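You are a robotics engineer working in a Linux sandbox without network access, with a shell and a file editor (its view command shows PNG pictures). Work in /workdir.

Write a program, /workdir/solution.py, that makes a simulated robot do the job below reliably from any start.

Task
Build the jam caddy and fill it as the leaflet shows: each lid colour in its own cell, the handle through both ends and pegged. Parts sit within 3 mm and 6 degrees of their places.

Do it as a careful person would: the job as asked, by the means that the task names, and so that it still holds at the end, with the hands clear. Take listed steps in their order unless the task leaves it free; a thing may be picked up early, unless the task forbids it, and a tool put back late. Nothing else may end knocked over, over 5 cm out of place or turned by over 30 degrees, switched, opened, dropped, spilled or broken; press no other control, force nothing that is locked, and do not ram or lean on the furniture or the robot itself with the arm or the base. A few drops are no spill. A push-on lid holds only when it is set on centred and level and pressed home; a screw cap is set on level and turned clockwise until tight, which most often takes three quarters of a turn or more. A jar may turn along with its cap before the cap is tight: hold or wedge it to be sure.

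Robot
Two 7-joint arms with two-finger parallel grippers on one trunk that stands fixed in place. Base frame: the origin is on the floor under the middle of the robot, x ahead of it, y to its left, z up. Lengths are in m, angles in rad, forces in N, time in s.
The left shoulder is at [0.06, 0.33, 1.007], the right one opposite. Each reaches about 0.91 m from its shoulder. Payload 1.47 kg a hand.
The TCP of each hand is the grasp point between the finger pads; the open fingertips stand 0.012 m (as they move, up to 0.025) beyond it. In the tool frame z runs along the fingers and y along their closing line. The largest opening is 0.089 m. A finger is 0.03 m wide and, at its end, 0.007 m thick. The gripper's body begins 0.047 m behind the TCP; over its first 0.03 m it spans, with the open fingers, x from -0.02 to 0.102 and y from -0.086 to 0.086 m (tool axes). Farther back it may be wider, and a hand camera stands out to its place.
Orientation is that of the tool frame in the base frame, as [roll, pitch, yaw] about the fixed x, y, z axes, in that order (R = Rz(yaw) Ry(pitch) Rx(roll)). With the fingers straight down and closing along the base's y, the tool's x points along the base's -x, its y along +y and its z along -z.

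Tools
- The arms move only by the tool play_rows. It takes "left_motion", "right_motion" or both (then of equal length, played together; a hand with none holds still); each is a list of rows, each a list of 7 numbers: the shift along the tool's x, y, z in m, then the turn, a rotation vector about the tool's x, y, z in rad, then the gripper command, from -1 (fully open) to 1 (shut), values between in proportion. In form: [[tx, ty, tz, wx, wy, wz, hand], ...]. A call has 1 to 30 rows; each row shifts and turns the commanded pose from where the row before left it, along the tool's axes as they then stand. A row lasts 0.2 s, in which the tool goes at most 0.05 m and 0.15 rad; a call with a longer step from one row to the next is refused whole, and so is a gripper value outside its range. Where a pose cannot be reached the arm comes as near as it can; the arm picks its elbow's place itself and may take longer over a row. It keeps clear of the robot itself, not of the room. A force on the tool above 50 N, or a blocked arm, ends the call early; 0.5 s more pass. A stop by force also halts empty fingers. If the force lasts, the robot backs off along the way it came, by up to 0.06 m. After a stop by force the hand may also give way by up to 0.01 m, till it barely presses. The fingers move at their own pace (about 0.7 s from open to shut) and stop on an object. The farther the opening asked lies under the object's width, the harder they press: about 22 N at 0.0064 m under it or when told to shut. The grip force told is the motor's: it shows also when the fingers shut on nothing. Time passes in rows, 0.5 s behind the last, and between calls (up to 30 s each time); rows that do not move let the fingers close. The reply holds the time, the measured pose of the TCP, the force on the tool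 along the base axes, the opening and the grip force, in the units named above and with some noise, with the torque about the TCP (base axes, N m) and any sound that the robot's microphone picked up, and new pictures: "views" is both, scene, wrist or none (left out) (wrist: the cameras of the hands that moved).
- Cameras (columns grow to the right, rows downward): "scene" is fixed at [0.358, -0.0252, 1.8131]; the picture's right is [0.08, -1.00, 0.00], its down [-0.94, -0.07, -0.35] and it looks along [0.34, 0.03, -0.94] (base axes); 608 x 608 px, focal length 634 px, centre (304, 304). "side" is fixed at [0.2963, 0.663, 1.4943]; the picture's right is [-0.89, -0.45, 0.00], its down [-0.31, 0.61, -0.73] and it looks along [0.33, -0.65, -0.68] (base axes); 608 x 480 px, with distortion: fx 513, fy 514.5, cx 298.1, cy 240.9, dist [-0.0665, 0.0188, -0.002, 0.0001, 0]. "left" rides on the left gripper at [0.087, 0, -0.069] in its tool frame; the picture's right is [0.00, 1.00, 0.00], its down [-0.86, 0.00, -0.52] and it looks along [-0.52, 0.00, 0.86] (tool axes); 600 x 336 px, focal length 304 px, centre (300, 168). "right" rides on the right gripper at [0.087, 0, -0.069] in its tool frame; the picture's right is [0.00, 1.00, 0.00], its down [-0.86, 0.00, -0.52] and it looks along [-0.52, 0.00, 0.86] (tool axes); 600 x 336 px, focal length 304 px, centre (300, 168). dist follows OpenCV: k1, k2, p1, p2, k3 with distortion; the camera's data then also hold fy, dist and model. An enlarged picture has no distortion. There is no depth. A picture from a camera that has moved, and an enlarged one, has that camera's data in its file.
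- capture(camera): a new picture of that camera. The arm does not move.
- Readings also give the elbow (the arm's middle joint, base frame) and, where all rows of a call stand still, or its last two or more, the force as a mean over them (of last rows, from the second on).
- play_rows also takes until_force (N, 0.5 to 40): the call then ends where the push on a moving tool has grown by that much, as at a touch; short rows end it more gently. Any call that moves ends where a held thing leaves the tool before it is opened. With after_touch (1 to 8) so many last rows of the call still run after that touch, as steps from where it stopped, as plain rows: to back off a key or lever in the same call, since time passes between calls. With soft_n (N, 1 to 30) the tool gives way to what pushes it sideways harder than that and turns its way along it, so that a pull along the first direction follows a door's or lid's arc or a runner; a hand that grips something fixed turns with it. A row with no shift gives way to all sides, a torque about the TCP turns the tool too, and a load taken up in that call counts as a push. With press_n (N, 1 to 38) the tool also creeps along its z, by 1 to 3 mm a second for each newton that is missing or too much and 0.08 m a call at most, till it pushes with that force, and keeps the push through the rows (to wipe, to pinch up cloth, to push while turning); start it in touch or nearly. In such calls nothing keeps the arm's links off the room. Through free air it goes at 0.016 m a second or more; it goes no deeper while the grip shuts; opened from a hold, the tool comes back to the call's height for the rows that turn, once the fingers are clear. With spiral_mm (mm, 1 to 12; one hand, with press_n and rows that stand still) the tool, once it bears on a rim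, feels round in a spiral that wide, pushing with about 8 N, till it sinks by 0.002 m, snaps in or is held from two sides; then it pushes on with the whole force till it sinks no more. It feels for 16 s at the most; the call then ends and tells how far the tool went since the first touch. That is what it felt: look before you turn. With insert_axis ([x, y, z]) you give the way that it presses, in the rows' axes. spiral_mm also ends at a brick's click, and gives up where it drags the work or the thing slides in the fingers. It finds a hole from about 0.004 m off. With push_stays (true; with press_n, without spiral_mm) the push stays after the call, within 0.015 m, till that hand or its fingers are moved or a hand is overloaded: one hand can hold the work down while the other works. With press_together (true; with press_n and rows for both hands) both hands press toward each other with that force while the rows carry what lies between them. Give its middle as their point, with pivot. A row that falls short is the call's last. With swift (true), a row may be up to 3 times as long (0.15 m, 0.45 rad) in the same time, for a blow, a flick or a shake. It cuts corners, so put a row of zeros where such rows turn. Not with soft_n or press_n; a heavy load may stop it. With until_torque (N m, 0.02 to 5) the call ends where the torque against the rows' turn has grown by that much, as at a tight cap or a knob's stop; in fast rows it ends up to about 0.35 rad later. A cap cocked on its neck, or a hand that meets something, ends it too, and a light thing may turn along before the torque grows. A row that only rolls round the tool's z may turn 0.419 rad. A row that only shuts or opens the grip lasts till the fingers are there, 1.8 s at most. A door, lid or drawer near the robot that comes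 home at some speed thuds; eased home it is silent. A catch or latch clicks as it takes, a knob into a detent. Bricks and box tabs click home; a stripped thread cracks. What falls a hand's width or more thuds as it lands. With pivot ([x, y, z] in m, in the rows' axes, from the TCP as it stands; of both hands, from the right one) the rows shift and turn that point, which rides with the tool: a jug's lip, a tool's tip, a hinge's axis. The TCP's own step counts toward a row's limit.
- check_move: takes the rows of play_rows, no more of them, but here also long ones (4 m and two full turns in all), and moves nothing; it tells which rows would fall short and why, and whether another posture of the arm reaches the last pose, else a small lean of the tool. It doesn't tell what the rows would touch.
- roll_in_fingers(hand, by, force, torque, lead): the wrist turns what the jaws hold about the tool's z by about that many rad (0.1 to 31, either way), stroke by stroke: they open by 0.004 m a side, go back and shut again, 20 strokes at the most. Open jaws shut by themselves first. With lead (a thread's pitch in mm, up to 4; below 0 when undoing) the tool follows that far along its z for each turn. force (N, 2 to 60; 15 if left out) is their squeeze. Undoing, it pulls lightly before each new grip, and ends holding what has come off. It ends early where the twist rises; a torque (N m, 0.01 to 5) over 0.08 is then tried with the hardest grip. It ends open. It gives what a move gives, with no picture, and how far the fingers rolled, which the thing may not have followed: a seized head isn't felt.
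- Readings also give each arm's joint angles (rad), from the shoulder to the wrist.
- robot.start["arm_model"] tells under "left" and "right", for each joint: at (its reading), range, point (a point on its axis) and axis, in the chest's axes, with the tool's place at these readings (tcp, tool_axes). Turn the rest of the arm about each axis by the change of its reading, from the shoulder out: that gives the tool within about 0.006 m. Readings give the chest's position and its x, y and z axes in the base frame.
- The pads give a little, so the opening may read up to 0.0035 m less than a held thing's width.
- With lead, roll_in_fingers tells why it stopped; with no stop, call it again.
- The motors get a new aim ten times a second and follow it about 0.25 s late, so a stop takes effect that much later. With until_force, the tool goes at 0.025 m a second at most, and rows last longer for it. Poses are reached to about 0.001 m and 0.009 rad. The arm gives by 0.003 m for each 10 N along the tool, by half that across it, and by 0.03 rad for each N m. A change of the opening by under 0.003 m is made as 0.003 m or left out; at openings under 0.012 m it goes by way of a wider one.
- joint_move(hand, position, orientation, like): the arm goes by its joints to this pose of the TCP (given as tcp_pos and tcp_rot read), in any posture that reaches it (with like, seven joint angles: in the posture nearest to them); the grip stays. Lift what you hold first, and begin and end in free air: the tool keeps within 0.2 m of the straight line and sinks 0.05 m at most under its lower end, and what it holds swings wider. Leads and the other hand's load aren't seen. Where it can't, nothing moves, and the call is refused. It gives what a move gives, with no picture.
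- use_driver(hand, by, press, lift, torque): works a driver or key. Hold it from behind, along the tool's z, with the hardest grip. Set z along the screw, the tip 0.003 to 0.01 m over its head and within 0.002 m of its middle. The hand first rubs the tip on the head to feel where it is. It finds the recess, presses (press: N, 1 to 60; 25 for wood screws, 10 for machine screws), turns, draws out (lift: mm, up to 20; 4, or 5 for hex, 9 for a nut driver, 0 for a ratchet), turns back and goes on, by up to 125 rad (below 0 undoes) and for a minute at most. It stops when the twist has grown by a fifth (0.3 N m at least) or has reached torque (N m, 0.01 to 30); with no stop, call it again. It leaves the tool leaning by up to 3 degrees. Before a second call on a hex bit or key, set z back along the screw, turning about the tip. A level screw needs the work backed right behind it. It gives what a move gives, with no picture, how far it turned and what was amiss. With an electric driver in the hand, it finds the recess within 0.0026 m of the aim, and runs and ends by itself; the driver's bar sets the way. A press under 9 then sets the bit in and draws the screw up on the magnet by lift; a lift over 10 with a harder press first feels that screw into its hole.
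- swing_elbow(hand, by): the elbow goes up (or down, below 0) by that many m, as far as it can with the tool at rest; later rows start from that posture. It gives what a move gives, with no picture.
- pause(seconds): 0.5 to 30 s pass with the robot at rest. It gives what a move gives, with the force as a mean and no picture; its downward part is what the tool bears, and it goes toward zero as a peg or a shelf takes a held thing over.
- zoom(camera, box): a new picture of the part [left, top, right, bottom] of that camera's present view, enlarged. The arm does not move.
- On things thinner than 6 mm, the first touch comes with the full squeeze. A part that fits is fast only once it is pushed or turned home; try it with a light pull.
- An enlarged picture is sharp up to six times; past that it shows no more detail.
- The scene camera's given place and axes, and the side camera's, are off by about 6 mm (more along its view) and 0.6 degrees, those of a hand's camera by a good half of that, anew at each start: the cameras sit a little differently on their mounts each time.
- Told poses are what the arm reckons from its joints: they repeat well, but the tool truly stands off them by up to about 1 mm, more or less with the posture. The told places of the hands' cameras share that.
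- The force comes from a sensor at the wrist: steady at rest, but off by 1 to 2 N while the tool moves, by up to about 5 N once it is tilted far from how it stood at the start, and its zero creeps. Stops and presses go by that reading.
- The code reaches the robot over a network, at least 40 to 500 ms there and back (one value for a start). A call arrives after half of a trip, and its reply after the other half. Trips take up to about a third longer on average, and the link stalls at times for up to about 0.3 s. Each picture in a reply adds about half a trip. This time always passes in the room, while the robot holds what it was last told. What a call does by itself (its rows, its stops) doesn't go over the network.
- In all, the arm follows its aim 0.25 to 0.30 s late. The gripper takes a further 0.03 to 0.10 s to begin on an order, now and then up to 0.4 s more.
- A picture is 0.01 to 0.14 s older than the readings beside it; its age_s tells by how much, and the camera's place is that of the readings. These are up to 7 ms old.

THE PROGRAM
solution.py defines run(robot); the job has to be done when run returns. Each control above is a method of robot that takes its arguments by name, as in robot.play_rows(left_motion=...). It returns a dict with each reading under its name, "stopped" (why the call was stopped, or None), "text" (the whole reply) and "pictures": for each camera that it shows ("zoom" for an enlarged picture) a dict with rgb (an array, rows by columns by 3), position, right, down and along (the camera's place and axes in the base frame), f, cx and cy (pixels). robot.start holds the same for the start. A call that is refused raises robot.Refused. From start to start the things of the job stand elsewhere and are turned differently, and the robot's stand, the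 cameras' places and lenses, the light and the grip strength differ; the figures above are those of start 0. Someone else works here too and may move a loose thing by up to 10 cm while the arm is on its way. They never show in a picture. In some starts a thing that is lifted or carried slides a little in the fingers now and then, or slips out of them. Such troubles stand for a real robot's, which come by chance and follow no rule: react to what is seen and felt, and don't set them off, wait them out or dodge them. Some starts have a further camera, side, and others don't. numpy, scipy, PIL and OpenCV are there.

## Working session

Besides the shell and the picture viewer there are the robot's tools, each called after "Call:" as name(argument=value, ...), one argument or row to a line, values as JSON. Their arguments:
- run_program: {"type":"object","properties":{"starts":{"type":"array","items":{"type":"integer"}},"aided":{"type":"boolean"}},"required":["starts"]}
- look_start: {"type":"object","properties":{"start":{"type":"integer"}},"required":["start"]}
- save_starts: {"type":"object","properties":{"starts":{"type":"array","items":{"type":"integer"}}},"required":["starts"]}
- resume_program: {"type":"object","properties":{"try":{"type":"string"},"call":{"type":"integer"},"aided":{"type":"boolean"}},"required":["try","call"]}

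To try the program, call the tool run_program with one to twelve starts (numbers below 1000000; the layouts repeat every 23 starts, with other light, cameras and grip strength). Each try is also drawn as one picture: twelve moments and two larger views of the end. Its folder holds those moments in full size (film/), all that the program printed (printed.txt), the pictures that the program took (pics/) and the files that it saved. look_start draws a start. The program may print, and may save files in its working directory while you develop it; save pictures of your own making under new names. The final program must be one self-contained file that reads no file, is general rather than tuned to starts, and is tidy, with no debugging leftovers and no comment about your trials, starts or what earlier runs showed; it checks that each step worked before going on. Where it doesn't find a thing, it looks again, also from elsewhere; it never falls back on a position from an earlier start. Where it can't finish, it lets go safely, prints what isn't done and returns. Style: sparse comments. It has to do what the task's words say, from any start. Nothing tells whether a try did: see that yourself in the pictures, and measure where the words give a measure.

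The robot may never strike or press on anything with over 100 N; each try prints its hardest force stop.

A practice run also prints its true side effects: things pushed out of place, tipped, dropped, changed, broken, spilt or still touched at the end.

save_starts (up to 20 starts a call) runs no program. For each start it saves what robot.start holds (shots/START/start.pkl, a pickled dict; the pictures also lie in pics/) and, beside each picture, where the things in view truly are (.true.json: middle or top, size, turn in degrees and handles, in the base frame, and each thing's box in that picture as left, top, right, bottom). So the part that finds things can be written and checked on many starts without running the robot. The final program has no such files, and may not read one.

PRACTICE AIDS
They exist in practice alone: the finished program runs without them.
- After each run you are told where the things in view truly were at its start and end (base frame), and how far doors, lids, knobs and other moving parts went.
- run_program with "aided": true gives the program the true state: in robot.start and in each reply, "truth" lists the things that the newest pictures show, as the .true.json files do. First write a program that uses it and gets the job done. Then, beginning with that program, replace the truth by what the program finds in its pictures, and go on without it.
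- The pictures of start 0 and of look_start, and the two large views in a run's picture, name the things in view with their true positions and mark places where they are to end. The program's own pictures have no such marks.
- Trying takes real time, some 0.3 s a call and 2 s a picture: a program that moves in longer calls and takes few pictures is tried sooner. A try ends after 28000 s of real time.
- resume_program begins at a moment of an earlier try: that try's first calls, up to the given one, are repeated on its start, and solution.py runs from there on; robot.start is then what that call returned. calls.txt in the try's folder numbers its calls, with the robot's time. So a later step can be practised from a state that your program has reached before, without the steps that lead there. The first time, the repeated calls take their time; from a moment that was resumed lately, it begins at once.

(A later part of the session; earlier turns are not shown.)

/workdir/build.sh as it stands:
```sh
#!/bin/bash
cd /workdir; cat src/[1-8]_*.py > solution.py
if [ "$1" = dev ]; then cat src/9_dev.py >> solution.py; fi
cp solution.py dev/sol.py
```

```bash
cd /workdir && cat src/9_dev.py; cat dev/resume.json; cat dev/mkdrops.py
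```

```text
# ================= dev hooks =================
import pickle, re, sys, time, copy, traceback
np.set_printoptions(precision=2, suppress=True, linewidth=200)
LOG = open("log.txt", "w", buffering=1) if not sys.modules.get("tools") else sys.stdout
TXT = open("texts.txt", "w", buffering=1) if not sys.modules.get("tools") else None
N = {"call": 0, "fit": 0, "view": 0, "t0": time.time()}
def log(*a): print(*a, file=LOG)
def p4(T): return f"({T[0,3]:.1f},{T[1,3]:.1f},{T[2,3]:.1f} h{heading(T):.2f} t{tilt(T):.1f})"
_call = Rig.call
def call(self, name, **k):
    r = _call(self, name, **k); N["call"] += 1
    if name not in ("capture", "zoom"):
        h = self.hands[k.get("hand") or ("left" if "left_motion" in k else "right")]
        snd = [l for l in r["text"].split("\n") if re.match(r"\s*(sound|heard|micro|note|warn)", l, re.I)]
        log(f"  #{N['call']} {name[:5]} {h.side[0]} {p4(h.pose)} w{h.opening:.1f} F{h.force} sp{h.spare_reach(h.pose):.0f} j7 {h.joints[6]:.1f} ey{h.elbow[1]:.0f}",
            k.get("until_force", ""), (r["stopped"] or "")[:75], r.get("heard") or "")
        N["text"] = r["text"]; TXT.write(f"#{N['call']} {sorted(set(r) - set(self.robot.start))} {r['text']}\n")
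    return r
Rig.call = call
_look = Rig.look
def look(self, *a, **k):
    v = _look(self, *a, **k); N["view"] += 1; v.id = N["view"]; return v
Rig.look = look
def strip(v):
    return dict(camera=v.camera, rgb=cv2.imencode(".png", v.rgb)[1], told=v.told, f=v.f, centre=v.centre, hands=v.hands, cream=v.cream, mount=v.mount.pose, nudge=v.nudge)
def dump(name, views, world, **more):
    idx = {id(t): i for i, t in enumerate(world)}
    W = [(t.kind, t.pose, t.colour, idx.get(id(t.parent), t.parent) if isinstance(t.parent, Thing) else t.parent, [k for k, s in HOLDERS.items() if s is t.shape]) for t in world]
    pickle.dump(dict(views=[strip(v) for v in views], world=W, **more), open(name + ".pkl", "wb"))
_fit = fit
QUIET = [0]
def fit(views, used, world, free, reaches=FINE):
    if QUIET[0]: return _fit(views, used, world, free, reaches)
    N["fit"] += 1; before = {t: t.pose for t in used}
    dump(f"fit{N['fit']:03d}", views, world, used=[world.index(t) for t in used if t in world], reaches=reaches,
         free=[(("thing", world.index(k)) if isinstance(k, Thing) else ("view", views.index(k)) if isinstance(k, View) else ("mount", [v.camera for v in views if v.mount is k][0]), s) for k, s in free.items()])
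    out = _fit(views, used, world, free, reaches)
    log(f" fit{N['fit']}", *[f"{t.name} {out[t][0]:.2f}/{out[t][1]} d{untwist(inv(before[t]) @ t.pose)}" for t in used],
        *[f"mount {untwist(k.pose)}" for k in free if isinstance(k, Mount)], "nudge", *[f"{norm(k.nudge[:3,3]):.2f}" for k in free if isinstance(k, View)])
    return out
_settle = settle
def settle(views, thing, world, starts, spread):
    QUIET[0] += 1; b = starts[0][0]
    try: r = _settle(views, thing, world, starts, spread)
    finally: QUIET[0] -= 1
    N["settled"] = r
    if apart(thing.shape, b, thing.pose) > 1.5 and not N.get("sighting"): log(f" settle {thing.name} {r[0]:.2f} {r[1]:.2f} d{untwist(inv(b) @ thing.pose)}")
    return r
_sight = sight
def sight(view, thing, world, reach=0):
    if view.camera != "scene": dump(f"sight{view.id:03d}", [view], world, used=[world.index(thing)])
    N["sighting"] = 1; b = thing.pose; ok = _sight(view, thing, world, reach); N["sighting"] = 0
    log(f" sight{getattr(view, 'id', 0)} {thing.name} r{reach} {bool(ok)} {N['settled'][0]:.2f} {N['settled'][1]:.2f} {p4(thing.pose)} moved {apart(thing.shape, b, thing.pose):.1f}"); return ok
_search = search
def search(views, thing, world):
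    if thing.kind in ("frame", "handle") and TXT: dump(f"search_{thing.kind}", views, world, truth=N.get("truth"), start=N.get("truth0"))
    return _search(views, thing, world)
_register = register
def register(views, frame, world):
    if TXT: dump(f"register{views[0].id:03d}", views, world, used=[world.index(frame)])
    QUIET[0] += 1
    try: ok = _register(views, frame, world); r = _fit(views, [frame], world, {}, (0.6,))[frame]
    finally: QUIET[0] -= 1
    if TXT: log(f" register {ok} {r[0]:.2f}/{r[1]:.0f} mount {untwist(views[0].mount.pose)} frame {p4(frame.pose)}")
    return ok
_recognise = recognise
def recognise(views, thing, world, pixels):
    key = {"red": "strawb", "orange": "apricot", "purple": "plum", "green": "goose", "blue": "blueb", "yellow": "lemon"}.get(thing.colour, thing.kind)
    T = N.get("truth") or []
    log("  truth", [(t.get("centre"), t.get("yaw"), t.get("tilt"), t.get("foot_top_z")) for t in (T.get("things", T) if isinstance(T, dict) else T) if key in t["name"]])
    n = max(v.id for v in views); dump(f"carve{n:03d}", views, world + [thing], used=[len(world)], pixels=pixels)
    QUIET[0] += 1
    try: ok = _recognise(views, thing, world, pixels)
    finally: QUIET[0] -= 1
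    log(f" carve{n} {thing.name} {views[-1].camera} {len(pixels)}px -> {ok} middle {apply(thing.pose, thing.shape.middle).round()} h{heading(thing.pose):.0f} t{tilt(thing.pose):.0f}"); return ok
def traced(name):
    f = getattr(Job, name)
    def g(self, *a, **k):
        log(f"{name} {' '.join(x.name if isinstance(x, Thing) else x.side for x in a if isinstance(x, (Thing, Hand)))} [call {N['call']}, {time.time() - N['t0']:.0f}s]")
        r = f(self, *a, **k)
        if name.startswith("choose") and r: log("   ->", r[0].side, round(r[1], 1), p4(r[2]), "slant", r[3], "held", untwist(r[4]))
        if name in ("set_in", "review"): log("   => ", a[0].name, p4(a[0].pose), f"misfit {self.misfit(a[0])[0]:.1f}")
        if name == "locate": log("   found ", a[0].name, p4(a[0].pose))
        if name == "line_up": log("   lined", untwist(inv(a[2]()) @ self.place(a[1])))
        if name == "ease": log("   eased", r)
        return r
    setattr(Job, name, g)
for n in "survey find_parts draw_frame_near calibrate calibrate_scene seat release set_in choose choose_anyhow thread take_end sink_peg review line_up ease locate recover hand_over clear_hands check_frame set_down finish".split():
    traced(n)
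_approach = Job.approach
def approach(self, hand, thing, width, T, play, slant=False, loosely=False):
    if thing.kind != "frame" and not stands(thing.pose) and TXT:
        N["pick"] = N.get("pick", 0) + 1; w = self.world
        dump(f"pick{N['pick']:03d}", [self.rig.look(hand.side)], w, used=[w.index(thing)], T=T, width=width, side=hand.side)
        key = {"red": "strawb", "orange": "apricot", "purple": "plum", "green": "goose", "blue": "blueb", "yellow": "lemon"}.get(thing.colour, thing.kind)
        r = _approach(self, hand, thing, width, T, play, slant, loosely)
        Tr = N.get("truth") or []; Tr = Tr.get("things", Tr) if isinstance(Tr, dict) else Tr
        mid = apply(thing.pose, thing.shape.middle); c = [t for t in Tr if key in t["name"]]
        t = min(c, key=lambda t: norm(np.array(t["centre"]) * 1000 - mid)) if c else {}
        log(f"PICK{N['pick']} {thing.name} {'ok' if r else 'MISS'} {'anyhow' if loosely else 'plain'} w{width:.0f}/{hand.opening:.0f} est {mid.round()} h{heading(thing.pose):.0f} t{tilt(thing.pose):.0f} true {t.get('centre')} {t.get('yaw')} {t.get('tilt')} tool {p4(T)}")
        return r
    return _approach(self, hand, thing, width, T, play, slant, loosely)
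Job.approach = approach
def tinit(self, *a): log("TROUBLE", *a); Exception.__init__(self, *a)
Trouble.__init__ = tinit
_insist = Job.insist
def insist(self, step, *a):
    try: return _insist(self, step, *a)
    except Exception:
        log(traceback.format_exc()[-900:]); dump("end", [self.rig.look(c) for c in ("scene", "left", "right")], self.world); raise
Job.insist = insist


# ---- injected drops (recovery practice)
import os, json, glob
PLAN = {}
_init = Job.__init__
def init(self, robot):
    _init(self, robot); N["job"] = self; N["truth0"] = robot.start.get("truth")
    if os.path.exists("/workdir/dev/drops.json") and not sys.modules.get("tools"):
        D = json.load(open("/workdir/dev/drops.json")); key = np.round(robot.start["left_tcp_pos"], 3)
        n = min(D["keys"], key=lambda k: norm(np.array(D["keys"][k]) - np.r_[robot.start["left_tcp_pos"], robot.start["right_tcp_pos"]]))
        PLAN.update(D["plans"].get(n, {})); log("PLAN", n, PLAN)
    if os.path.exists("/workdir/dev/options.json") and not sys.modules.get("tools"):
        PLAN.update(json.load(open("/workdir/dev/options.json"))); log("OPTIONS", PLAN)
Job.__init__ = init
_play = Hand.play
def play(self, steps, guard=None):
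    job = N["job"]; t = self.load
    i = str(job.parts.index(t)) if t in job.parts else None
    if i in PLAN.get("drop", {}) and not guard and np.abs(steps).max() > 0:
        left = PLAN["drop"][i]
        if left >= len(steps): PLAN["drop"][i] = left - len(steps)
        else:
            del PLAN["drop"][i]; wide = float(np.clip(1 - 2 * (self.opening + 10) / OPEN, -1, 1))
            rows = [[*map(float, s[:3] / 1000), *map(float, np.radians(s[3:])), self.command if k < left else wide] for k, s in enumerate(list(steps[:left + 2]) + [np.zeros(6)])]
            self.rig.call("play_rows", **{f"{self.side}_motion": rows[-30:]}); self.command = wide
            self.aim, self.load = self.pose, None
            log("DROP", t.name, p4(job.place(t))); raise Trouble(f"the {t.name} has slipped from the fingers")
    return _play(self, steps, guard)
Hand.play = play
_call2 = Rig.call
def call2(self, name, **k):
    r = _call2(self, name, **k)
    if r.get("truth"): N["truth"] = r["truth"]
    return r
Rig.call = call2
_insist2 = Job.insist
def insist2(self, step, *a):
    if a and PLAN:
        i = self.parts.index(a[0])
        if N.get('gaveup') and PLAN.get('stop'): return
        if i in PLAN.get("skip", []) or (a[0].base is not self.frame and a[0].base not in self.done): return log("SKIP", a[0].name)
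        try: return _insist2(self, step, *a)
        except Exception as e:
            log("GAVEUP", a[0].name, e); N["gaveup"] = 1; print("GAVEUP", a[0].name, e)
            try: self.finish()
            except Exception as e: log("finish failed", e)
    else: return _insist2(self, step, *a)
Job.insist = insist2
_run = Job.run
def run2(self):
    if os.path.exists("/workdir/dev/prepare_only"):
        try: self.insist(self.prepare)
        except Exception as e: print("FAILED", e); log(traceback.format_exc()[-900:])
        return
    return _run(self)
Job.run = run2
_find = Job.find_parts
def find2(self):
    r = _find(self)
    T = N.get("truth0") or []; T = T.get("things", T) if isinstance(T, dict) else T
    log("PARTS board", p4(self.board.pose), "frame", p4(self.frame.pose), [(t["name"], t.get("centre")) for t in T if "caddy" in t["name"] or "frame" in t["name"]][:1], " ".join(f"{t.name[:3]}({t.pose[0,3]-self.board.pose[0,3]:.0f},{t.pose[1,3]-self.board.pose[1,3]:.0f})" for t in r))
    return r
Job.find_parts = find2
_review = Job.review
def review2(self, peg):
    r = _review(self, peg)
    if peg is self.parts[-1] and PLAN.get("again", 0) > 0:
        PLAN["again"] -= 1
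        for p in self.parts[-2:]:
            T = N.get("truth") or []; T = T.get("things", T) if isinstance(T, dict) else T
            log("AGAIN", [(t["name"], t.get("centre")) for t in T if t["name"][:3] in ("peg", "han", "cad")])
            self.done.remove(p); self.attach(p, None)
            def again(p):
                if p in self.world and p.parent is None and self.misfit(p)[0] < IN_PLACE: 
                    hand = self.take(p); self.park(hand)
                self.set_in(p)
            self.insist(again, p)
        for p in self.parts[-2:]: self.insist(self.review, p)
    return r
Job.review = review2

# ---- the frame is moved without the job knowing
_insist3 = Job.insist
def insist3(self, step, *a):
    if a and str(self.parts.index(a[0])) in PLAN.get("shove", {}):
        dx, dy, da = PLAN["shove"].pop(str(self.parts.index(a[0])))
        frame, hand = self.frame, self.left
        believed = frame.pose
        self.park(self.right)
        H = shift(0, 89.3, PEAK) @ tool(180, 30)
        if self.approach(hand, frame, 7.9, frame.pose @ H, play=37):
            end = shift(dx, dy) @ frame.pose @ turn(z=da)
            hand.move(end @ inv(frame.pose) @ hand.aim, stride=8)
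            hand.grip(30); hand.move(raised(hand.aim, 70)); hand.grip(OPEN); self.park(hand)
            log("SHOVED to", p4(end))
        frame.pose = believed
    return _insist3(self, step, *a)
Job.insist = insist3

# ---- resume from a saved world (dev/resume.json: {start: [run dir, pickle]})
import types
def LENS(c): return types.SimpleNamespace(usual=c, cream=c)
def _views(d, rig):
    out = []
    for s in d["views"]:
        T = s["told"]; m = rig.mounts[s["camera"]]
        p = dict(rgb=cv2.imdecode(s["rgb"], 1), position=T[:3, 3] / 1000, right=T[:3, 0], down=T[:3, 1], along=T[:3, 2], f=s["f"], cx=s["centre"][0] + .5, cy=s["centre"][1] + .5)
        out.append(View(s["camera"], p, m, s["hands"], LENS(s["cream"])))
    return out
def revive(self, run, name):
    d = pickle.load(open(f"{run}/{name}.pkl", "rb"))
    self.earlier = _views(pickle.load(open(f"{run}/search_handle.pkl", "rb")), self.rig)
    last = [f for f in sorted(glob.glob(f"{run}/fit*.pkl"))][5]
    for s in pickle.load(open(last, "rb"))["views"]: self.rig.mounts[s["camera"]].pose = s["mount"]
    W = [Thing(k, p, c, HOLDERS[h[0]] if h else None, par) for k, p, c, par, h in d["world"]]
    for t in W:
        if isinstance(t.parent, int): t.parent = W[t.parent]
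    lost = W[d["used"][0]]
    self.board, self.frame = W[0], [t for t in W if t.kind == "frame"][0]
    self.world = [t for t in W if t is not lost]; parts = []
    def add(name, base, goal):
        c = [t for t in W if t.name == name and t not in parts]
        t = min(c, key=lambda t: (norm((t.pose - goal)[:3, 3]) if t.parent and norm((t.pose - goal)[:3, 3]) < 10 else 5000 if t.parent else 20 if t is lost else t.pose[0, 3]))
        t.base, t.goal, t.home = base, goal, self.frame.pose[:3, 3] + (0, -300 if t.kind in ("jar", "handle") else 300, 0)
        parts.append(t)
        if t.parent: self.done.append(t)
        return t
    for side in BOTH: add("slat", self.frame, shift(side * SLAT_X, 0, FLOOR))
    spine = add("long divider", self.frame, shift(z=FLOOR))
    for side in BOTH: add("short divider", spine, shift(y=-side * NOTCH_Y) @ turn(z=90))
    for (row, column), colour in zip(itertools.product(range(2), range(3)), "purple orange red yellow blue green".split()):
        add(f"{colour} jar", self.frame, shift((2 * row - 1) * CELL_X, (column - 1) * CELL_Y, FLOOR))
    bar = add("handle", self.frame, shift(z=HOLE_Z - 8))
    for side in BOTH: add("peg", bar, shift(0, side * PEG_Y, 16 - PEG_SHAFT))
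    self.parts = parts; PLAN["skip"] = [i for i, t in enumerate(parts) if t in self.done] + PLAN.get("skip", [])
    log("REVIVED", lost.name, PLAN)
    for h in self.hands: h.command = float(np.clip(1 - 2 * h.opening / OPEN, -1, 1))
    self.clear_hands(); self.check_frame()
_init2 = Job.__init__
def init2(self, robot):
    if "arm_model" in robot.start and "scene" in robot.start.get("pictures", {}) and robot.start.get("clock", 0) < 5: return _init2(self, robot)
    R = json.load(open("/workdir/dev/resume.json")); n = min(R, key=lambda k: abs(R[k][2] - robot.start["clock"]))
    run, name, _, skip = R[n]; start = pickle.load(open(f"/workdir/shots/{run.split('start')[-1]}/start.pkl", "rb"))
    class Robot:
        def __getattr__(s, k): return start | {k: v for k, v in robot.start.items() if k != "pictures"} if k == "start" else getattr(robot, k)
    _init2(self, Robot()); PLAN.clear(); PLAN["skip"] = skip
    self.prepare = lambda: revive(self, run, name)
Job.__init__ = init2

# ---- options {"jars": 1}: odd starts drop a late jar over the caddy, even ones leave the jars off centre
_seat, _centre, _set_in4 = Job.seat, Job.centre_jar, Job.set_in
def seat4(self, hand, thing, goal):
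    key = int(abs(self.rig.robot.start["left_tcp_pos"][1]) * 1e4); i = self.parts.index(thing)
    if PLAN.get("jars") and key % 2 and i in (7 + key // 2 % 4, 10) and not PLAN.get(f"dropped{i}"):
        PLAN[f"dropped{i}"] = 1; look = self.inspect
        def once(*a):
            look(*a); PLAN.setdefault("drop", {})[str(i)] = 0; del self.inspect
        self.inspect = once
    _seat(self, hand, thing, goal)
    if PLAN.get("jars") and not key % 2 and thing.kind == "jar":
        a = (key + 2 * i) % 4; hand.step((2 * (1 - 2 * (a % 2)), 2 * (1 - 2 * (a // 2)), 1), stride=2, guard=3); N["lazy"] = True
def centre4(self, hand, jar):
    log("CENTRE", jar.name, (jar.pose - jar.goal)[:3, 3], "lazy" * N.get("lazy", False))
    if not N.get("lazy"): _centre(self, hand, jar)
def set_in4(self, thing):
    try: return _set_in4(self, thing)
    finally: N["lazy"] = False
Job.seat, Job.centre_jar, Job.set_in = seat4, centre4, set_in4

# ---- dev/askew: the handle is pushed off centre before the pegs are reviewed
_review5 = Job.review
def review5(self, thing):
    if thing.kind == "peg" and os.path.exists("/workdir/dev/askew") and not N.get("askew"):
        N["askew"] = 1; key = int(abs(self.rig.robot.start["left_tcp_pos"][1]) * 1e4); bar = thing.base
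        self.take_end(bar); self.right.step((0, round((2 if key % 2 else -2) - bar.pose[1, 3]), 0), stride=2, guard=3); self.release(self.right, self.frame)
        log("ASKEW", p4(bar.pose))
    return _review5(self, thing)
Job.review = review5

# ---- options {"pegtest": n}: the first peg is let go n times, from several heights and with side loads
_release6 = Job.release
def truth_of(word, near):
    T = N.get("truth") or []; T = T.get("things", T) if isinstance(T, dict) else T
    c = [np.r_[np.array(t["centre"]) * 1000, t.get("tilt", 0)] for t in T if word in t["name"]]
    return min(c, key=lambda p: norm(p[:3] - near)) if c else np.full(4, np.nan)
def release6(self, hand, parent, slant=False):
    peg = hand.load
    if not (peg.kind == "peg" and parent is peg.base and N.get("truth")): return _release6(self, hand, parent, slant)
    at = self.place(peg)[:3, 3] + (0, 0, 20); level = (inv(self.place(parent) @ peg.goal) @ self.place(peg))[:3, 3]
    def state():
        self.rig.call("capture", camera=self.other(hand).side); return [truth_of(w, at) for w in ("peg", "handle", "frame")]
    a = state(); _release6(self, hand, parent, slant); b = state()
    log("PEGREL", "level", *level.round(1), "peg", *(b[0] - a[0]).round(), "bar", *(b[1] - a[1])[:3].round(), "off", *(b[1] - b[2])[:2].round(), "z", b[0][2].round())
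Job.release = release6

# ---- plan "far": {part: [x, y, yaw]} lays that part down near the leaflet
_fetch7 = Job.fetch
def fetch7(self, thing):
    i = str(self.parts.index(thing))
    if i in PLAN.get("far", {}):
        x, y, yaw = PLAN["far"].pop(i); hand = self.take(thing); self.park(self.other(hand))
        S = tool(yaw, 46); P = apply(S @ thing.pose, thing.shape.corners)
        T = hand.within_reach(shift(*apply(self.board.pose, (x, y, 0))) @ shift(*-P.mean(0)[:2], -P[:, 2].min()) @ S)
        self.travel(hand, hand.within_reach(raised(T, 40))); hand.move(raised(T, 1), guard=4); self.release(hand, None); self.lose(thing)
        log("FAR", p4(thing.pose)); raise Trouble("laid down far")
    return _fetch7(self, thing)
Job.fetch = fetch7
ATTEMPTS = 4
{"125": ["/workdir/runs/026_start125", "carve125", 633.9, [8, 9, 10, 12, 13]],
 "122": ["/workdir/runs/026_start122", "carve197", 867.9, [13]],
 "120": ["/workdir/runs/026_start120", "carve203", 889.8, [13]]}
"""mkdrops.py 'start:part@row,part@row/skip,skip' ...   parts: 0,1 slats 2 long 3,4 short 5-10 jars 11 handle 12,13 pegs"""
import sys,json,pickle,glob,os
keys={}
for f in glob.glob('/workdir/shots/*/start.pkl'):
    s=pickle.load(open(f,'rb')); keys[f.split('/')[-2]]=list(s['left_tcp_pos'])+list(s['right_tcp_pos'])
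plans={}
for a in sys.argv[1:]:
    n,r=a.split(':'); d,_,sk=r.partition('/')
    skip=[]
    for x in filter(None,sk.split(',')):
        lo,_,hi=x.partition('-'); skip+=range(int(lo),int(hi or lo)+1)
    plans[n]=dict(drop={x.split('@')[0]:int(x.split('@')[1]) for x in d.split(',') if '@' in x},skip=skip,shove={x.split('>')[0]:[float(v) for v in x.split('>')[1].split('_')] for x in d.split(',') if '>' in x})
json.dump(dict(keys=keys,plans=plans),open('/workdir/dev/drops.json','w'))
print(len(keys),len({tuple(v) for v in keys.values()}))
```

```bash
cd /workdir && sed -n 205,260p runs/045_start1008/calls.txt | cut -c1-220; cat runs/045_start1008/printed.txt | head -30
```

```text
205 411.9 s play_rows
206 413.9 s play_rows
207 415.4 s play_rows
208 416.7 s play_rows
209 423.2 s play_rows
210 424.7 s joint_move
211 426.5 s play_rows
212 427.8 s play_rows
213 429.1 s play_rows
214 436.1 s play_rows
215 437.7 s play_rows
216 439.1 s joint_move
217 440.3 s play_rows
218 440.8 s zoom
219 441.6 s zoom
220 442.3 s zoom
221 443.0 s zoom
222 444.1 s zoom
223 444.8 s zoom
224 445.6 s zoom
225 450.7 s play_rows
226 453.1 s play_rows
227 453.6 s capture
228 456.8 s play_rows
229 457.2 s capture
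230 461.7 s play_rows
231 462.3 s capture
232 466.3 s play_rows
233 466.7 s capture
234 473.3 s play_rows
235 474.7 s swing_elbow
236 476.9 s joint_move
237 495.7 s play_rows
238 497.5 s play_rows
239 504.7 s play_rows
240 506.3 s play_rows
241 506.8 s capture
242 509.1 s play_rows
243 510.6 s play_rows
244 511.0 s capture
245 513.7 s play_rows
246 515.1 s play_rows
247 516.5 s play_rows
248 518.3 s play_rows
249 520.1 s play_rows
250 521.9 s play_rows
251 523.1 s play_rows
252 527.7 s play_rows
253 534.3 s play_rows
254 535.9 s play_rows
255 537.4 s joint_move
256 538.5 s play_rows
257 539.7 s play_rows
258 541.0 s play_rows
259 548.0 s play_rows
260 549.6 s play_rows
Trying again: the short divider has slipped from the fingers.
Trying again: the fingers do not get hold of the short divider.
Trying again: there is no way to take the short divider.
Trying again: there is no way to take the short divider.
Trying again: there is no way to take the short divider.
Trying again: there is no way to take the short divider.
Trying again: there is no way to take the short divider.
Not done, because there is no way to take the short divider. Still to be set in: short divider, purple jar, orange jar, red jar, yellow jar, blue jar, green jar, handle, peg, peg.
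```

```bash
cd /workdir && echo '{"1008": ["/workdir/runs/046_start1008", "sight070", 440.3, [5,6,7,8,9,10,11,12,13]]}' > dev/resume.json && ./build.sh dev
```

```text
(no output)
```

Call:
resume_program(
  try="045_start1008",
  call=217,
  aided=true,
)

```text
start 1008: the program ran to its end; ended at 1136 s after 289 calls; force stops 0; side effects: none; picture: runs/048_start1008/film.png
truly, at the start (base frame, m): caddy frame middle [0.74, 0.039, 0.795], turned -91.0 degrees; side slat middle [0.595, 0.341, 0.748], turned -91.0 degrees; side slat middle [0.65, 0.34, 0.748], turned -91.0 degrees; long divider middle [0.708, 0.339, 0.748], turned -91.0 degrees; short divider middle [0.768, 0.408, 0.748], turned -91.0 degrees; short divider middle [0.766, 0.263, 0.748], turned -91.0 degrees; strawberry jam jar middle [0.675, -0.255, 0.76], turned -116.0 degrees; apricot jam jar middle [0.589, -0.339, 0.76], turned -99.0 degrees; plum jam jar middle [0.677, -0.17, 0.76], turned -82.0 degrees; gooseberry jam jar middle [0.59, -0.254, 0.76], turned -115.0 degrees; blueberry jam jar middle [0.674, -0.34, 0.76], turned -98.0 degrees; lemon jam jar middle [0.592, -0.169, 0.76], turned -81.0 degrees; handle bar middle [0.755, -0.252, 0.749], turned -91.0 degrees; peg middle [0.598, 0.201, 0.752], turned -91.0 degrees; peg middle [0.668, 0.2, 0.752], turned -91.0 degrees
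truly, at the end (base frame, m): caddy frame middle [0.626, 0.03, 0.795], turned -90.0 degrees; side slat middle [0.686, 0.03, 0.756], turned -90.0 degrees; side slat middle [0.567, 0.03, 0.756], turned -90.0 degrees; long divider middle [0.626, 0.03, 0.756], turned -90.0 degrees; short divider middle [0.626, 0.058, 0.756], turned 0.0 degrees; short divider middle [0.626, 0.002, 0.756], turned 0.0 degrees; strawberry jam jar middle [0.675, -0.255, 0.76], turned -116.0 degrees; apricot jam jar middle [0.589, -0.339, 0.76], turned -99.0 degrees; plum jam jar middle [0.677, -0.17, 0.76], turned -82.0 degrees; gooseberry jam jar middle [0.59, -0.254, 0.76], turned -115.0 degrees; blueberry jam jar middle [0.674, -0.34, 0.76], turned -98.0 degrees; lemon jam jar middle [0.592, -0.169, 0.76], turned -81.0 degrees; handle bar middle [0.755, -0.252, 0.749], turned -91.0 degrees; peg middle [0.598, 0.201, 0.752], turned -91.0 degrees; peg middle [0.668, 0.2, 0.752], turned -91.0 degrees; cream work board middle [0.8, 0.038, 0.738], turned -91.0 degrees
Trying again: the fingers do not get hold of the short divider.
The caddy is built and filled.
```

```bash
cd /workdir && ls runs | tail -5 && grep -nE "REVIVED|TROUBLE|PICK|found|choose|   ->|truth|carve|set_down|hand_over|GAVEUP|=> |PARTS" runs/048_start1008/log.txt | cut -c1-260 | head -60
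```

```text
045_start995
045_start997
046_start1000
046_start1008
048_start1008
2:REVIVED short divider {'skip': [0, 1, 2, 3, 5, 6, 7, 8, 9, 10, 11, 12, 13]}
35:  truth [([0.787, 0.406, 0.742], -91.0, 119, [0.731, 0.753]), ([0.625, 0.001, 0.756], 0.0, 0, [0.739, 0.773])]
36: carve11 short divider scene 3294px -> True middle [787. 406. 743.] h-1 t122
37:   found  short divider (772.4,406.0,751.7 h-0.88 t122.4)
38:choose short divider [call 23, 769s]
39:choose_anyhow short divider [call 23, 769s]
40:   -> left 4.3 (772.5,438.0,768.6 h-90.88 t165.0) slant False held [-32.    -4.    16.47 -33.32 -33.31 -85.45]
51:PICK1 short divider ok anyhow w4/9 est [787. 406. 743.] h-1 t122 true [0.789, 0.406, 0.744] -91.0 128 tool (772.5,438.0,768.6 h-90.88 t165.0)
54:set_down left [call 36, 843s]
77:  truth [([0.726, 0.14, 0.734], -105.0, 90, [0.731, 0.737]), ([0.625, 0.001, 0.756], 0.0, 0, [0.739, 0.773])]
78: carve21 short divider scene 3409px -> True middle [726. 140. 737.] h165 t83
79:   found  short divider (710.0,144.2,734.4 h164.70 t82.7)
80:choose short divider [call 63, 950s]
81:   -> left 34.0 (733.5,176.9,758.1 h74.77 t172.7) slant False held [ 37.5   17.    22.13  69.28 -69.28  69.28]
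94:PICK2 short divider MISS plain w34/50 est [726. 139. 736.] h165 t83 true [0.749, 0.133, 0.734] -110.0 90 tool (733.5,176.9,758.1 h74.77 t172.7)
109:  truth [([0.749, 0.133, 0.734], -110.0, 90, [0.731, 0.737]), ([0.625, 0.001, 0.756], 0.0, 0, [0.739, 0.773])]
110: carve31 short divider scene 3501px -> True middle [749. 133. 735.] h160 t91
111:   found  short divider (732.9,138.8,735.6 h160.34 t90.6)
112:choose short divider [call 96, 1076s]
113:   -> left 34.0 (758.1,164.5,761.5 h-109.76 t167.8) slant False held [-37.07 -17.    18.3  -73.72  61.86  61.86]
126:PICK3 short divider MISS plain w34/49 est [749. 133. 734.] h160 t91 true [0.766, 0.126, 0.734] -117.0 90 tool (758.1,164.5,761.5 h-109.76 t167.8)
141:  truth [([0.766, 0.126, 0.734], -117.0, 90, [0.731, 0.737]), ([0.625, 0.001, 0.756], 0.0, 0, [0.739, 0.773])]
142: carve41 short divider scene 3443px -> True middle [765. 126. 735.] h153 t91
143:   found  short divider (750.0,133.7,735.1 h153.31 t91.5)
144:TROUBLE the fingers do not get hold of the short divider
172:  truth [([0.766, 0.126, 0.734], -117.0, 90, [0.731, 0.737]), ([0.625, 0.001, 0.756], 0.0, 0, [0.739, 0.773])]
173: carve52 short divider scene 3439px -> True middle [765. 126. 734.] h153 t90
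174:   found  short divider (750.1,133.8,734.1 h153.13 t90.0)
175:choose short divider [call 152, 1283s]
176:   -> left 34.0 (758.5,118.0,761.4 h-116.89 t154.3) slant False held [ -1.97 -17.    28.25 -79.33  50.54  50.54]
186:PICK4 short divider MISS plain w34/49 est [765. 126. 734.] h153 t90 true [0.781, 0.12, 0.734] -110.0 90 tool (758.5,118.0,761.4 h-116.89 t154.3)
197:  truth [([0.781, 0.12, 0.734], -110.0, 90, [0.731, 0.737]), ([0.625, 0.001, 0.756], 0.0, 0, [0.739, 0.773])]
198: carve62 short divider scene 3436px -> True middle [781. 120. 736.] h160 t83
199:   found  short divider (796.7,113.9,734.0 h159.82 t83.2)
200:choose short divider [call 178, 1384s]
201:choose_anyhow short divider [call 178, 1385s]
202:   -> right 33.9 (761.9,67.6,760.6 h-110.18 t140.0) slant False held [  25.39   16.62   56.     52.07 -102.14   96.65]
212:PICK5 short divider ok anyhow w34/34 est [779. 119. 736.] h160 t83 true [0.781, 0.12, 0.734] -111.0 90 tool (761.9,67.6,760.6 h-110.18 t140.0)
215:set_down right [call 190, 1438s]
234:  truth [([0.784, 0.058, 0.734], 178.0, 90, [0.731, 0.737]), ([0.625, 0.001, 0.756], 0.0, 0, [0.739, 0.773])]
235: carve72 short divider scene 3339px -> True middle [783.  58. 735.] h89 t87
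236:   found  short divider (783.5,74.9,734.2 h88.61 t86.7)
237:choose short divider [call 213, 1527s]
238:   -> left 34.0 (741.4,60.3,759.4 h178.60 t169.2) slant False held [ 36.79 -17.    31.32 -73.72  61.86  61.86]
246:PICK6 short divider ok plain w34/34 est [784.  58. 734.] h89 t87 true [0.784, 0.058, 0.734] 179.0 90 tool (741.4,60.3,759.4 h178.60 t169.2)
249:hand_over left short divider [call 223, 1569s]
310:   =>  short divider (-0.7,28.5,0.0 h89.58 t0.2) misfit 1.3
```

```bash
cd /workdir && sed -n '80,96p;112,128p;175,188p;202,214p;237,248p' runs/048_start1008/log.txt | cut -c1-200
```

```text
choose short divider [call 63, 950s]
   -> left 34.0 (733.5,176.9,758.1 h74.77 t172.7) slant False held [ 37.5   17.    22.13  69.28 -69.28  69.28]
  #64 play_ r (517.9,-156.4,968.6 h83.90 t160.3) w88.8 F[ 0.3 -0.5 -0.5] sp240 j7 1.7 ey-321   
  #65 play_ r (530.9,-156.8,974.7 h63.86 t158.0) w88.8 F[ 0.  -0.3 -0.3] sp255 j7 2.1 ey-322   
  #67 play_ l (723.8,180.3,830.6 h75.07 t173.2) w88.8 F[-1.1 -0.5 -1.1] sp70 j7 -1.7 ey269   
  #68 play_ l (723.8,180.3,830.9 h75.07 t173.2) w88.8 F[-1.04 -0.34 -0.85] sp70 j7 -1.7 ey269   
 sight23 short divider r30 True 0.63 0.73 (709.9,143.4,734.3 h165.10 t83.0) moved 1.0
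  #70 play_ l (723.8,180.2,830.9 h75.07 t173.2) w49.7 F[-1.04 -0.31 -0.8 ] sp70 j7 -1.7 ey269   
  #71 play_ l (730.4,175.7,793.6 h75.07 t173.2) w49.7 F[-1.  -0.3 -0.6] sp65 j7 -1.7 ey266   
 sight24 short divider r0 True 0.61 0.78 (709.6,143.4,733.9 h165.42 t83.1) moved 0.8
  #73 play_ l (733.1,175.7,758.0 h75.07 t173.2) w49.7 F[-1.  -0.5 -0.6] sp63 j7 -1.7 ey260 6  
  #74 play_ l (733.9,175.2,760.8 h75.08 t172.9) w0.0 F[-1.4  -0.33  1.78] sp63 j7 -1.7 ey261   
  #75 play_ l (733.3,175.7,757.3 h75.18 t173.3) w49.7 F[-1.46 -0.22  0.9 ] sp62 j7 -1.7 ey261   
  #76 play_ l (724.7,177.5,832.9 h75.18 t173.3) w49.7 F[-1.2 -0.6 -0.8] sp67 j7 -1.7 ey267   
PICK2 short divider MISS plain w34/50 est [726. 139. 736.] h165 t83 true [0.749, 0.133, 0.734] -110.0 90 tool (733.5,176.9,758.1 h74.77 t172.7)
locate short divider [call 76, 1008s]
  #77 play_ l (400.6,148.7,910.0 h90.10 t179.7) w49.7 F[-0.9 -0.6 -0.7] sp304 j7 -1.1 ey333   
choose short divider [call 96, 1076s]
   -> left 34.0 (758.1,164.5,761.5 h-109.76 t167.8) slant False held [-37.07 -17.    18.3  -73.72  61.86  61.86]
  #97 play_ r (518.5,-155.8,968.0 h83.99 t160.5) w88.8 F[-0.3 -0.3 -0.1] sp238 j7 1.7 ey-321   
  #98 play_ r (531.2,-155.5,974.1 h63.71 t158.2) w88.8 F[ 0.2 -0.3 -0.3] sp255 j7 2.1 ey-324   
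  #100 play_ l (751.7,167.7,834.8 h-109.52 t168.0) w49.7 F[-1.1 -0.7 -1. ] sp33 j7 1.5 ey219   
  #101 play_ l (751.7,167.7,835.1 h-109.52 t168.0) w49.7 F[-0.94 -0.53 -0.89] sp33 j7 1.5 ey219   
 sight33 short divider r30 True 0.86 0.84 (733.1,138.4,735.1 h160.65 t90.9) moved 1.2
  #103 play_ l (751.7,167.7,835.1 h-109.52 t168.0) w49.7 F[-0.94 -0.51 -0.92] sp33 j7 1.5 ey219   
  #104 play_ l (756.7,164.1,797.8 h-109.54 t168.6) w49.7 F[-0.9 -0.3 -1. ] sp28 j7 1.5 ey219   
 sight34 short divider r0 True 0.93 0.92 (733.2,138.5,734.6 h160.44 t91.0) moved 1.0
  #106 play_ l (759.1,163.8,760.3 h-109.46 t168.7) w49.7 F[-1.  -0.5 -0.9] sp26 j7 1.5 ey218 6  
  #107 play_ l (759.2,164.3,763.2 h-108.99 t168.7) w0.0 F[-1.09 -0.24  1.34] sp27 j7 1.5 ey218   
  #108 play_ l (758.0,164.5,760.9 h-109.29 t168.6) w49.2 F[-1.14 -0.37  0.37] sp29 j7 1.5 ey217   
  #109 play_ l (753.1,166.2,835.3 h-109.29 t168.6) w49.2 F[-1.  -0.1 -1. ] sp31 j7 1.5 ey221   
PICK3 short divider MISS plain w34/49 est [749. 133. 734.] h160 t91 true [0.766, 0.126, 0.734] -117.0 90 tool (758.1,164.5,761.5 h-109.76 t167.8)
locate short divider [call 109, 1135s]
  #110 play_ l (400.8,148.9,909.1 h90.39 t180.0) w49.2 F[-0.9 -0.6 -0.9] sp305 j7 -1.1 ey333   
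choose short divider [call 152, 1283s]
   -> left 34.0 (758.5,118.0,761.4 h-116.89 t154.3) slant False held [ -1.97 -17.    28.25 -79.33  50.54  50.54]
  #154 play_ l (752.3,121.7,836.4 h-116.99 t154.5) w88.8 F[-1.  -0.1 -1.4] sp31 j7 1.6 ey184   
 sight54 short divider r30 True 0.95 0.95 (749.9,133.9,734.1 h153.05 t90.0) moved 0.3
  #156 play_ l (752.3,121.6,836.9 h-116.99 t154.5) w49.9 F[-1.12 -0.11 -1.31] sp31 j7 1.6 ey184   
  #157 play_ l (756.0,119.1,796.4 h-116.99 t154.5) w49.9 F[-0.6 -0.4 -1.1] sp28 j7 1.6 ey182   
 sight55 short divider r0 True 0.94 0.95 (750.0,133.7,733.9 h152.96 t90.1) moved 0.6
  #159 play_ l (758.2,117.5,761.4 h-116.99 t154.5) w49.9 F[-1.1  0.  -1.3] sp25 j7 1.6 ey181 6  
  #160 play_ l (758.8,117.2,764.6 h-117.00 t154.4) w0.0 F[-1.71  0.24  2.11] sp25 j7 1.6 ey181   
  #161 play_ l (758.5,117.2,764.9 h-117.03 t154.6) w49.2 F[-1.1  -0.05 -1.03] sp25 j7 1.6 ey181   
  #162 play_ l (752.6,120.7,836.0 h-117.03 t154.6) w49.2 F[-0.9 -0.4 -1.4] sp31 j7 1.6 ey184   
PICK4 short divider MISS plain w34/49 est [765. 126. 734.] h153 t90 true [0.781, 0.12, 0.734] -110.0 90 tool (758.5,118.0,761.4 h-116.89 t154.3)
locate short divider [call 162, 1322s]
  #163 play_ l (400.4,149.7,908.2 h89.99 t179.9) w49.7 F[-0.9 -0.4 -1. ] sp307 j7 -1.1 ey332   
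   -> right 33.9 (761.9,67.6,760.6 h-110.18 t140.0) slant False held [  25.39   16.62   56.     52.07 -102.14   96.65]
  #180 play_ r (761.9,66.4,915.1 h-110.40 t139.9) w88.8 F[-0.1 -0.3 -0.3] sp22 j7 -1.1 ey-229   
  #181 play_ r (762.5,66.9,837.1 h-110.40 t139.9) w88.8 F[ 0.2  0.  -0.2] sp25 j7 -1.2 ey-227 8  
  #182 play_ r (762.3,67.2,836.7 h-110.40 t139.9) w88.8 F[ 0.13 -0.23 -0.23] sp25 j7 -1.2 ey-226   
 sight64 short divider r30 True 0.84 0.57 (794.8,113.1,733.8 h159.99 t83.4) moved 2.2
  #184 play_ r (762.2,67.2,836.7 h-110.40 t139.9) w46.0 F[ 0.13 -0.23 -0.2 ] sp25 j7 -1.2 ey-226   
  #185 play_ r (760.5,66.8,795.0 h-110.27 t139.6) w46.0 F[ 0.2 -0.8  0. ] sp25 j7 -1.3 ey-226 6  
 sight65 short divider r0 True 0.78 0.64 (794.8,113.0,733.9 h159.72 t83.5) moved 0.4
  #187 play_ r (759.9,66.5,760.6 h-110.27 t139.6) w46.0 F[ 0.1 -0.4 -0.4] sp22 j7 -1.3 ey-221 6  
  #188 play_ r (759.7,66.4,760.2 h-110.27 t139.6) w34.0 F[ 0.02 -0.25 -0.35] sp22 j7 -1.3 ey-221   
PICK5 short divider ok anyhow w34/34 est [779. 119. 736.] h160 t83 true [0.781, 0.12, 0.734] -111.0 90 tool (761.9,67.6,760.6 h-110.18 t140.0)
  #189 play_ r (760.4,66.4,784.4 h-110.27 t139.7) w34.0 F[-0.1 -0.4 -0.4] sp24 j7 -1.3 ey-222 12  
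  #190 play_ r (760.5,65.8,834.7 h-110.16 t139.7) w34.0 F[-0.2 -0.1 -0.2] sp27 j7 -1.2 ey-226   
choose short divider [call 213, 1527s]
   -> left 34.0 (741.4,60.3,759.4 h178.60 t169.2) slant False held [ 36.79 -17.    31.32 -73.72  61.86  61.86]
  #215 play_ l (741.6,65.7,833.5 h178.77 t169.3) w49.7 F[-0.6  0.  -1.5] sp36 j7 0.3 ey214   
 sight74 short divider r30 True 0.74 0.92 (783.9,75.0,733.6 h88.61 t87.0) moved 1.1
  #217 play_ l (741.7,65.7,834.0 h178.77 t169.3) w49.2 F[-0.66  0.18 -1.  ] sp36 j7 0.3 ey214   
  #218 play_ l (742.4,61.9,794.4 h178.75 t169.1) w49.7 F[-0.5 -0.1 -0.8] sp37 j7 0.3 ey210   
 sight75 short divider r0 True 0.67 0.90 (783.7,75.1,733.4 h88.53 t87.2) moved 0.5
  #220 play_ l (741.7,60.0,758.5 h178.76 t169.3) w49.7 F[-0.7  0.2 -1.1] sp36 j7 0.3 ey208 6  
  #221 play_ l (741.7,59.7,759.0 h178.78 t169.4) w34.0 F[-0.75  0.17 -0.92] sp35 j7 0.3 ey206   
PICK6 short divider ok plain w34/34 est [784.  58. 734.] h89 t87 true [0.784, 0.058, 0.734] 179.0 90 tool (741.4,60.3,759.4 h178.60 t169.2)
  #222 play_ l (741.5,60.2,783.6 h178.78 t169.4) w34.0 F[-0.4  0.  -1.3] sp36 j7 0.3 ey208 12  
  #223 play_ l (741.3,60.3,832.9 h178.77 t169.3) w34.0 F[-0.8  0.  -1.3] sp34 j7 0.3 ey212   
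```

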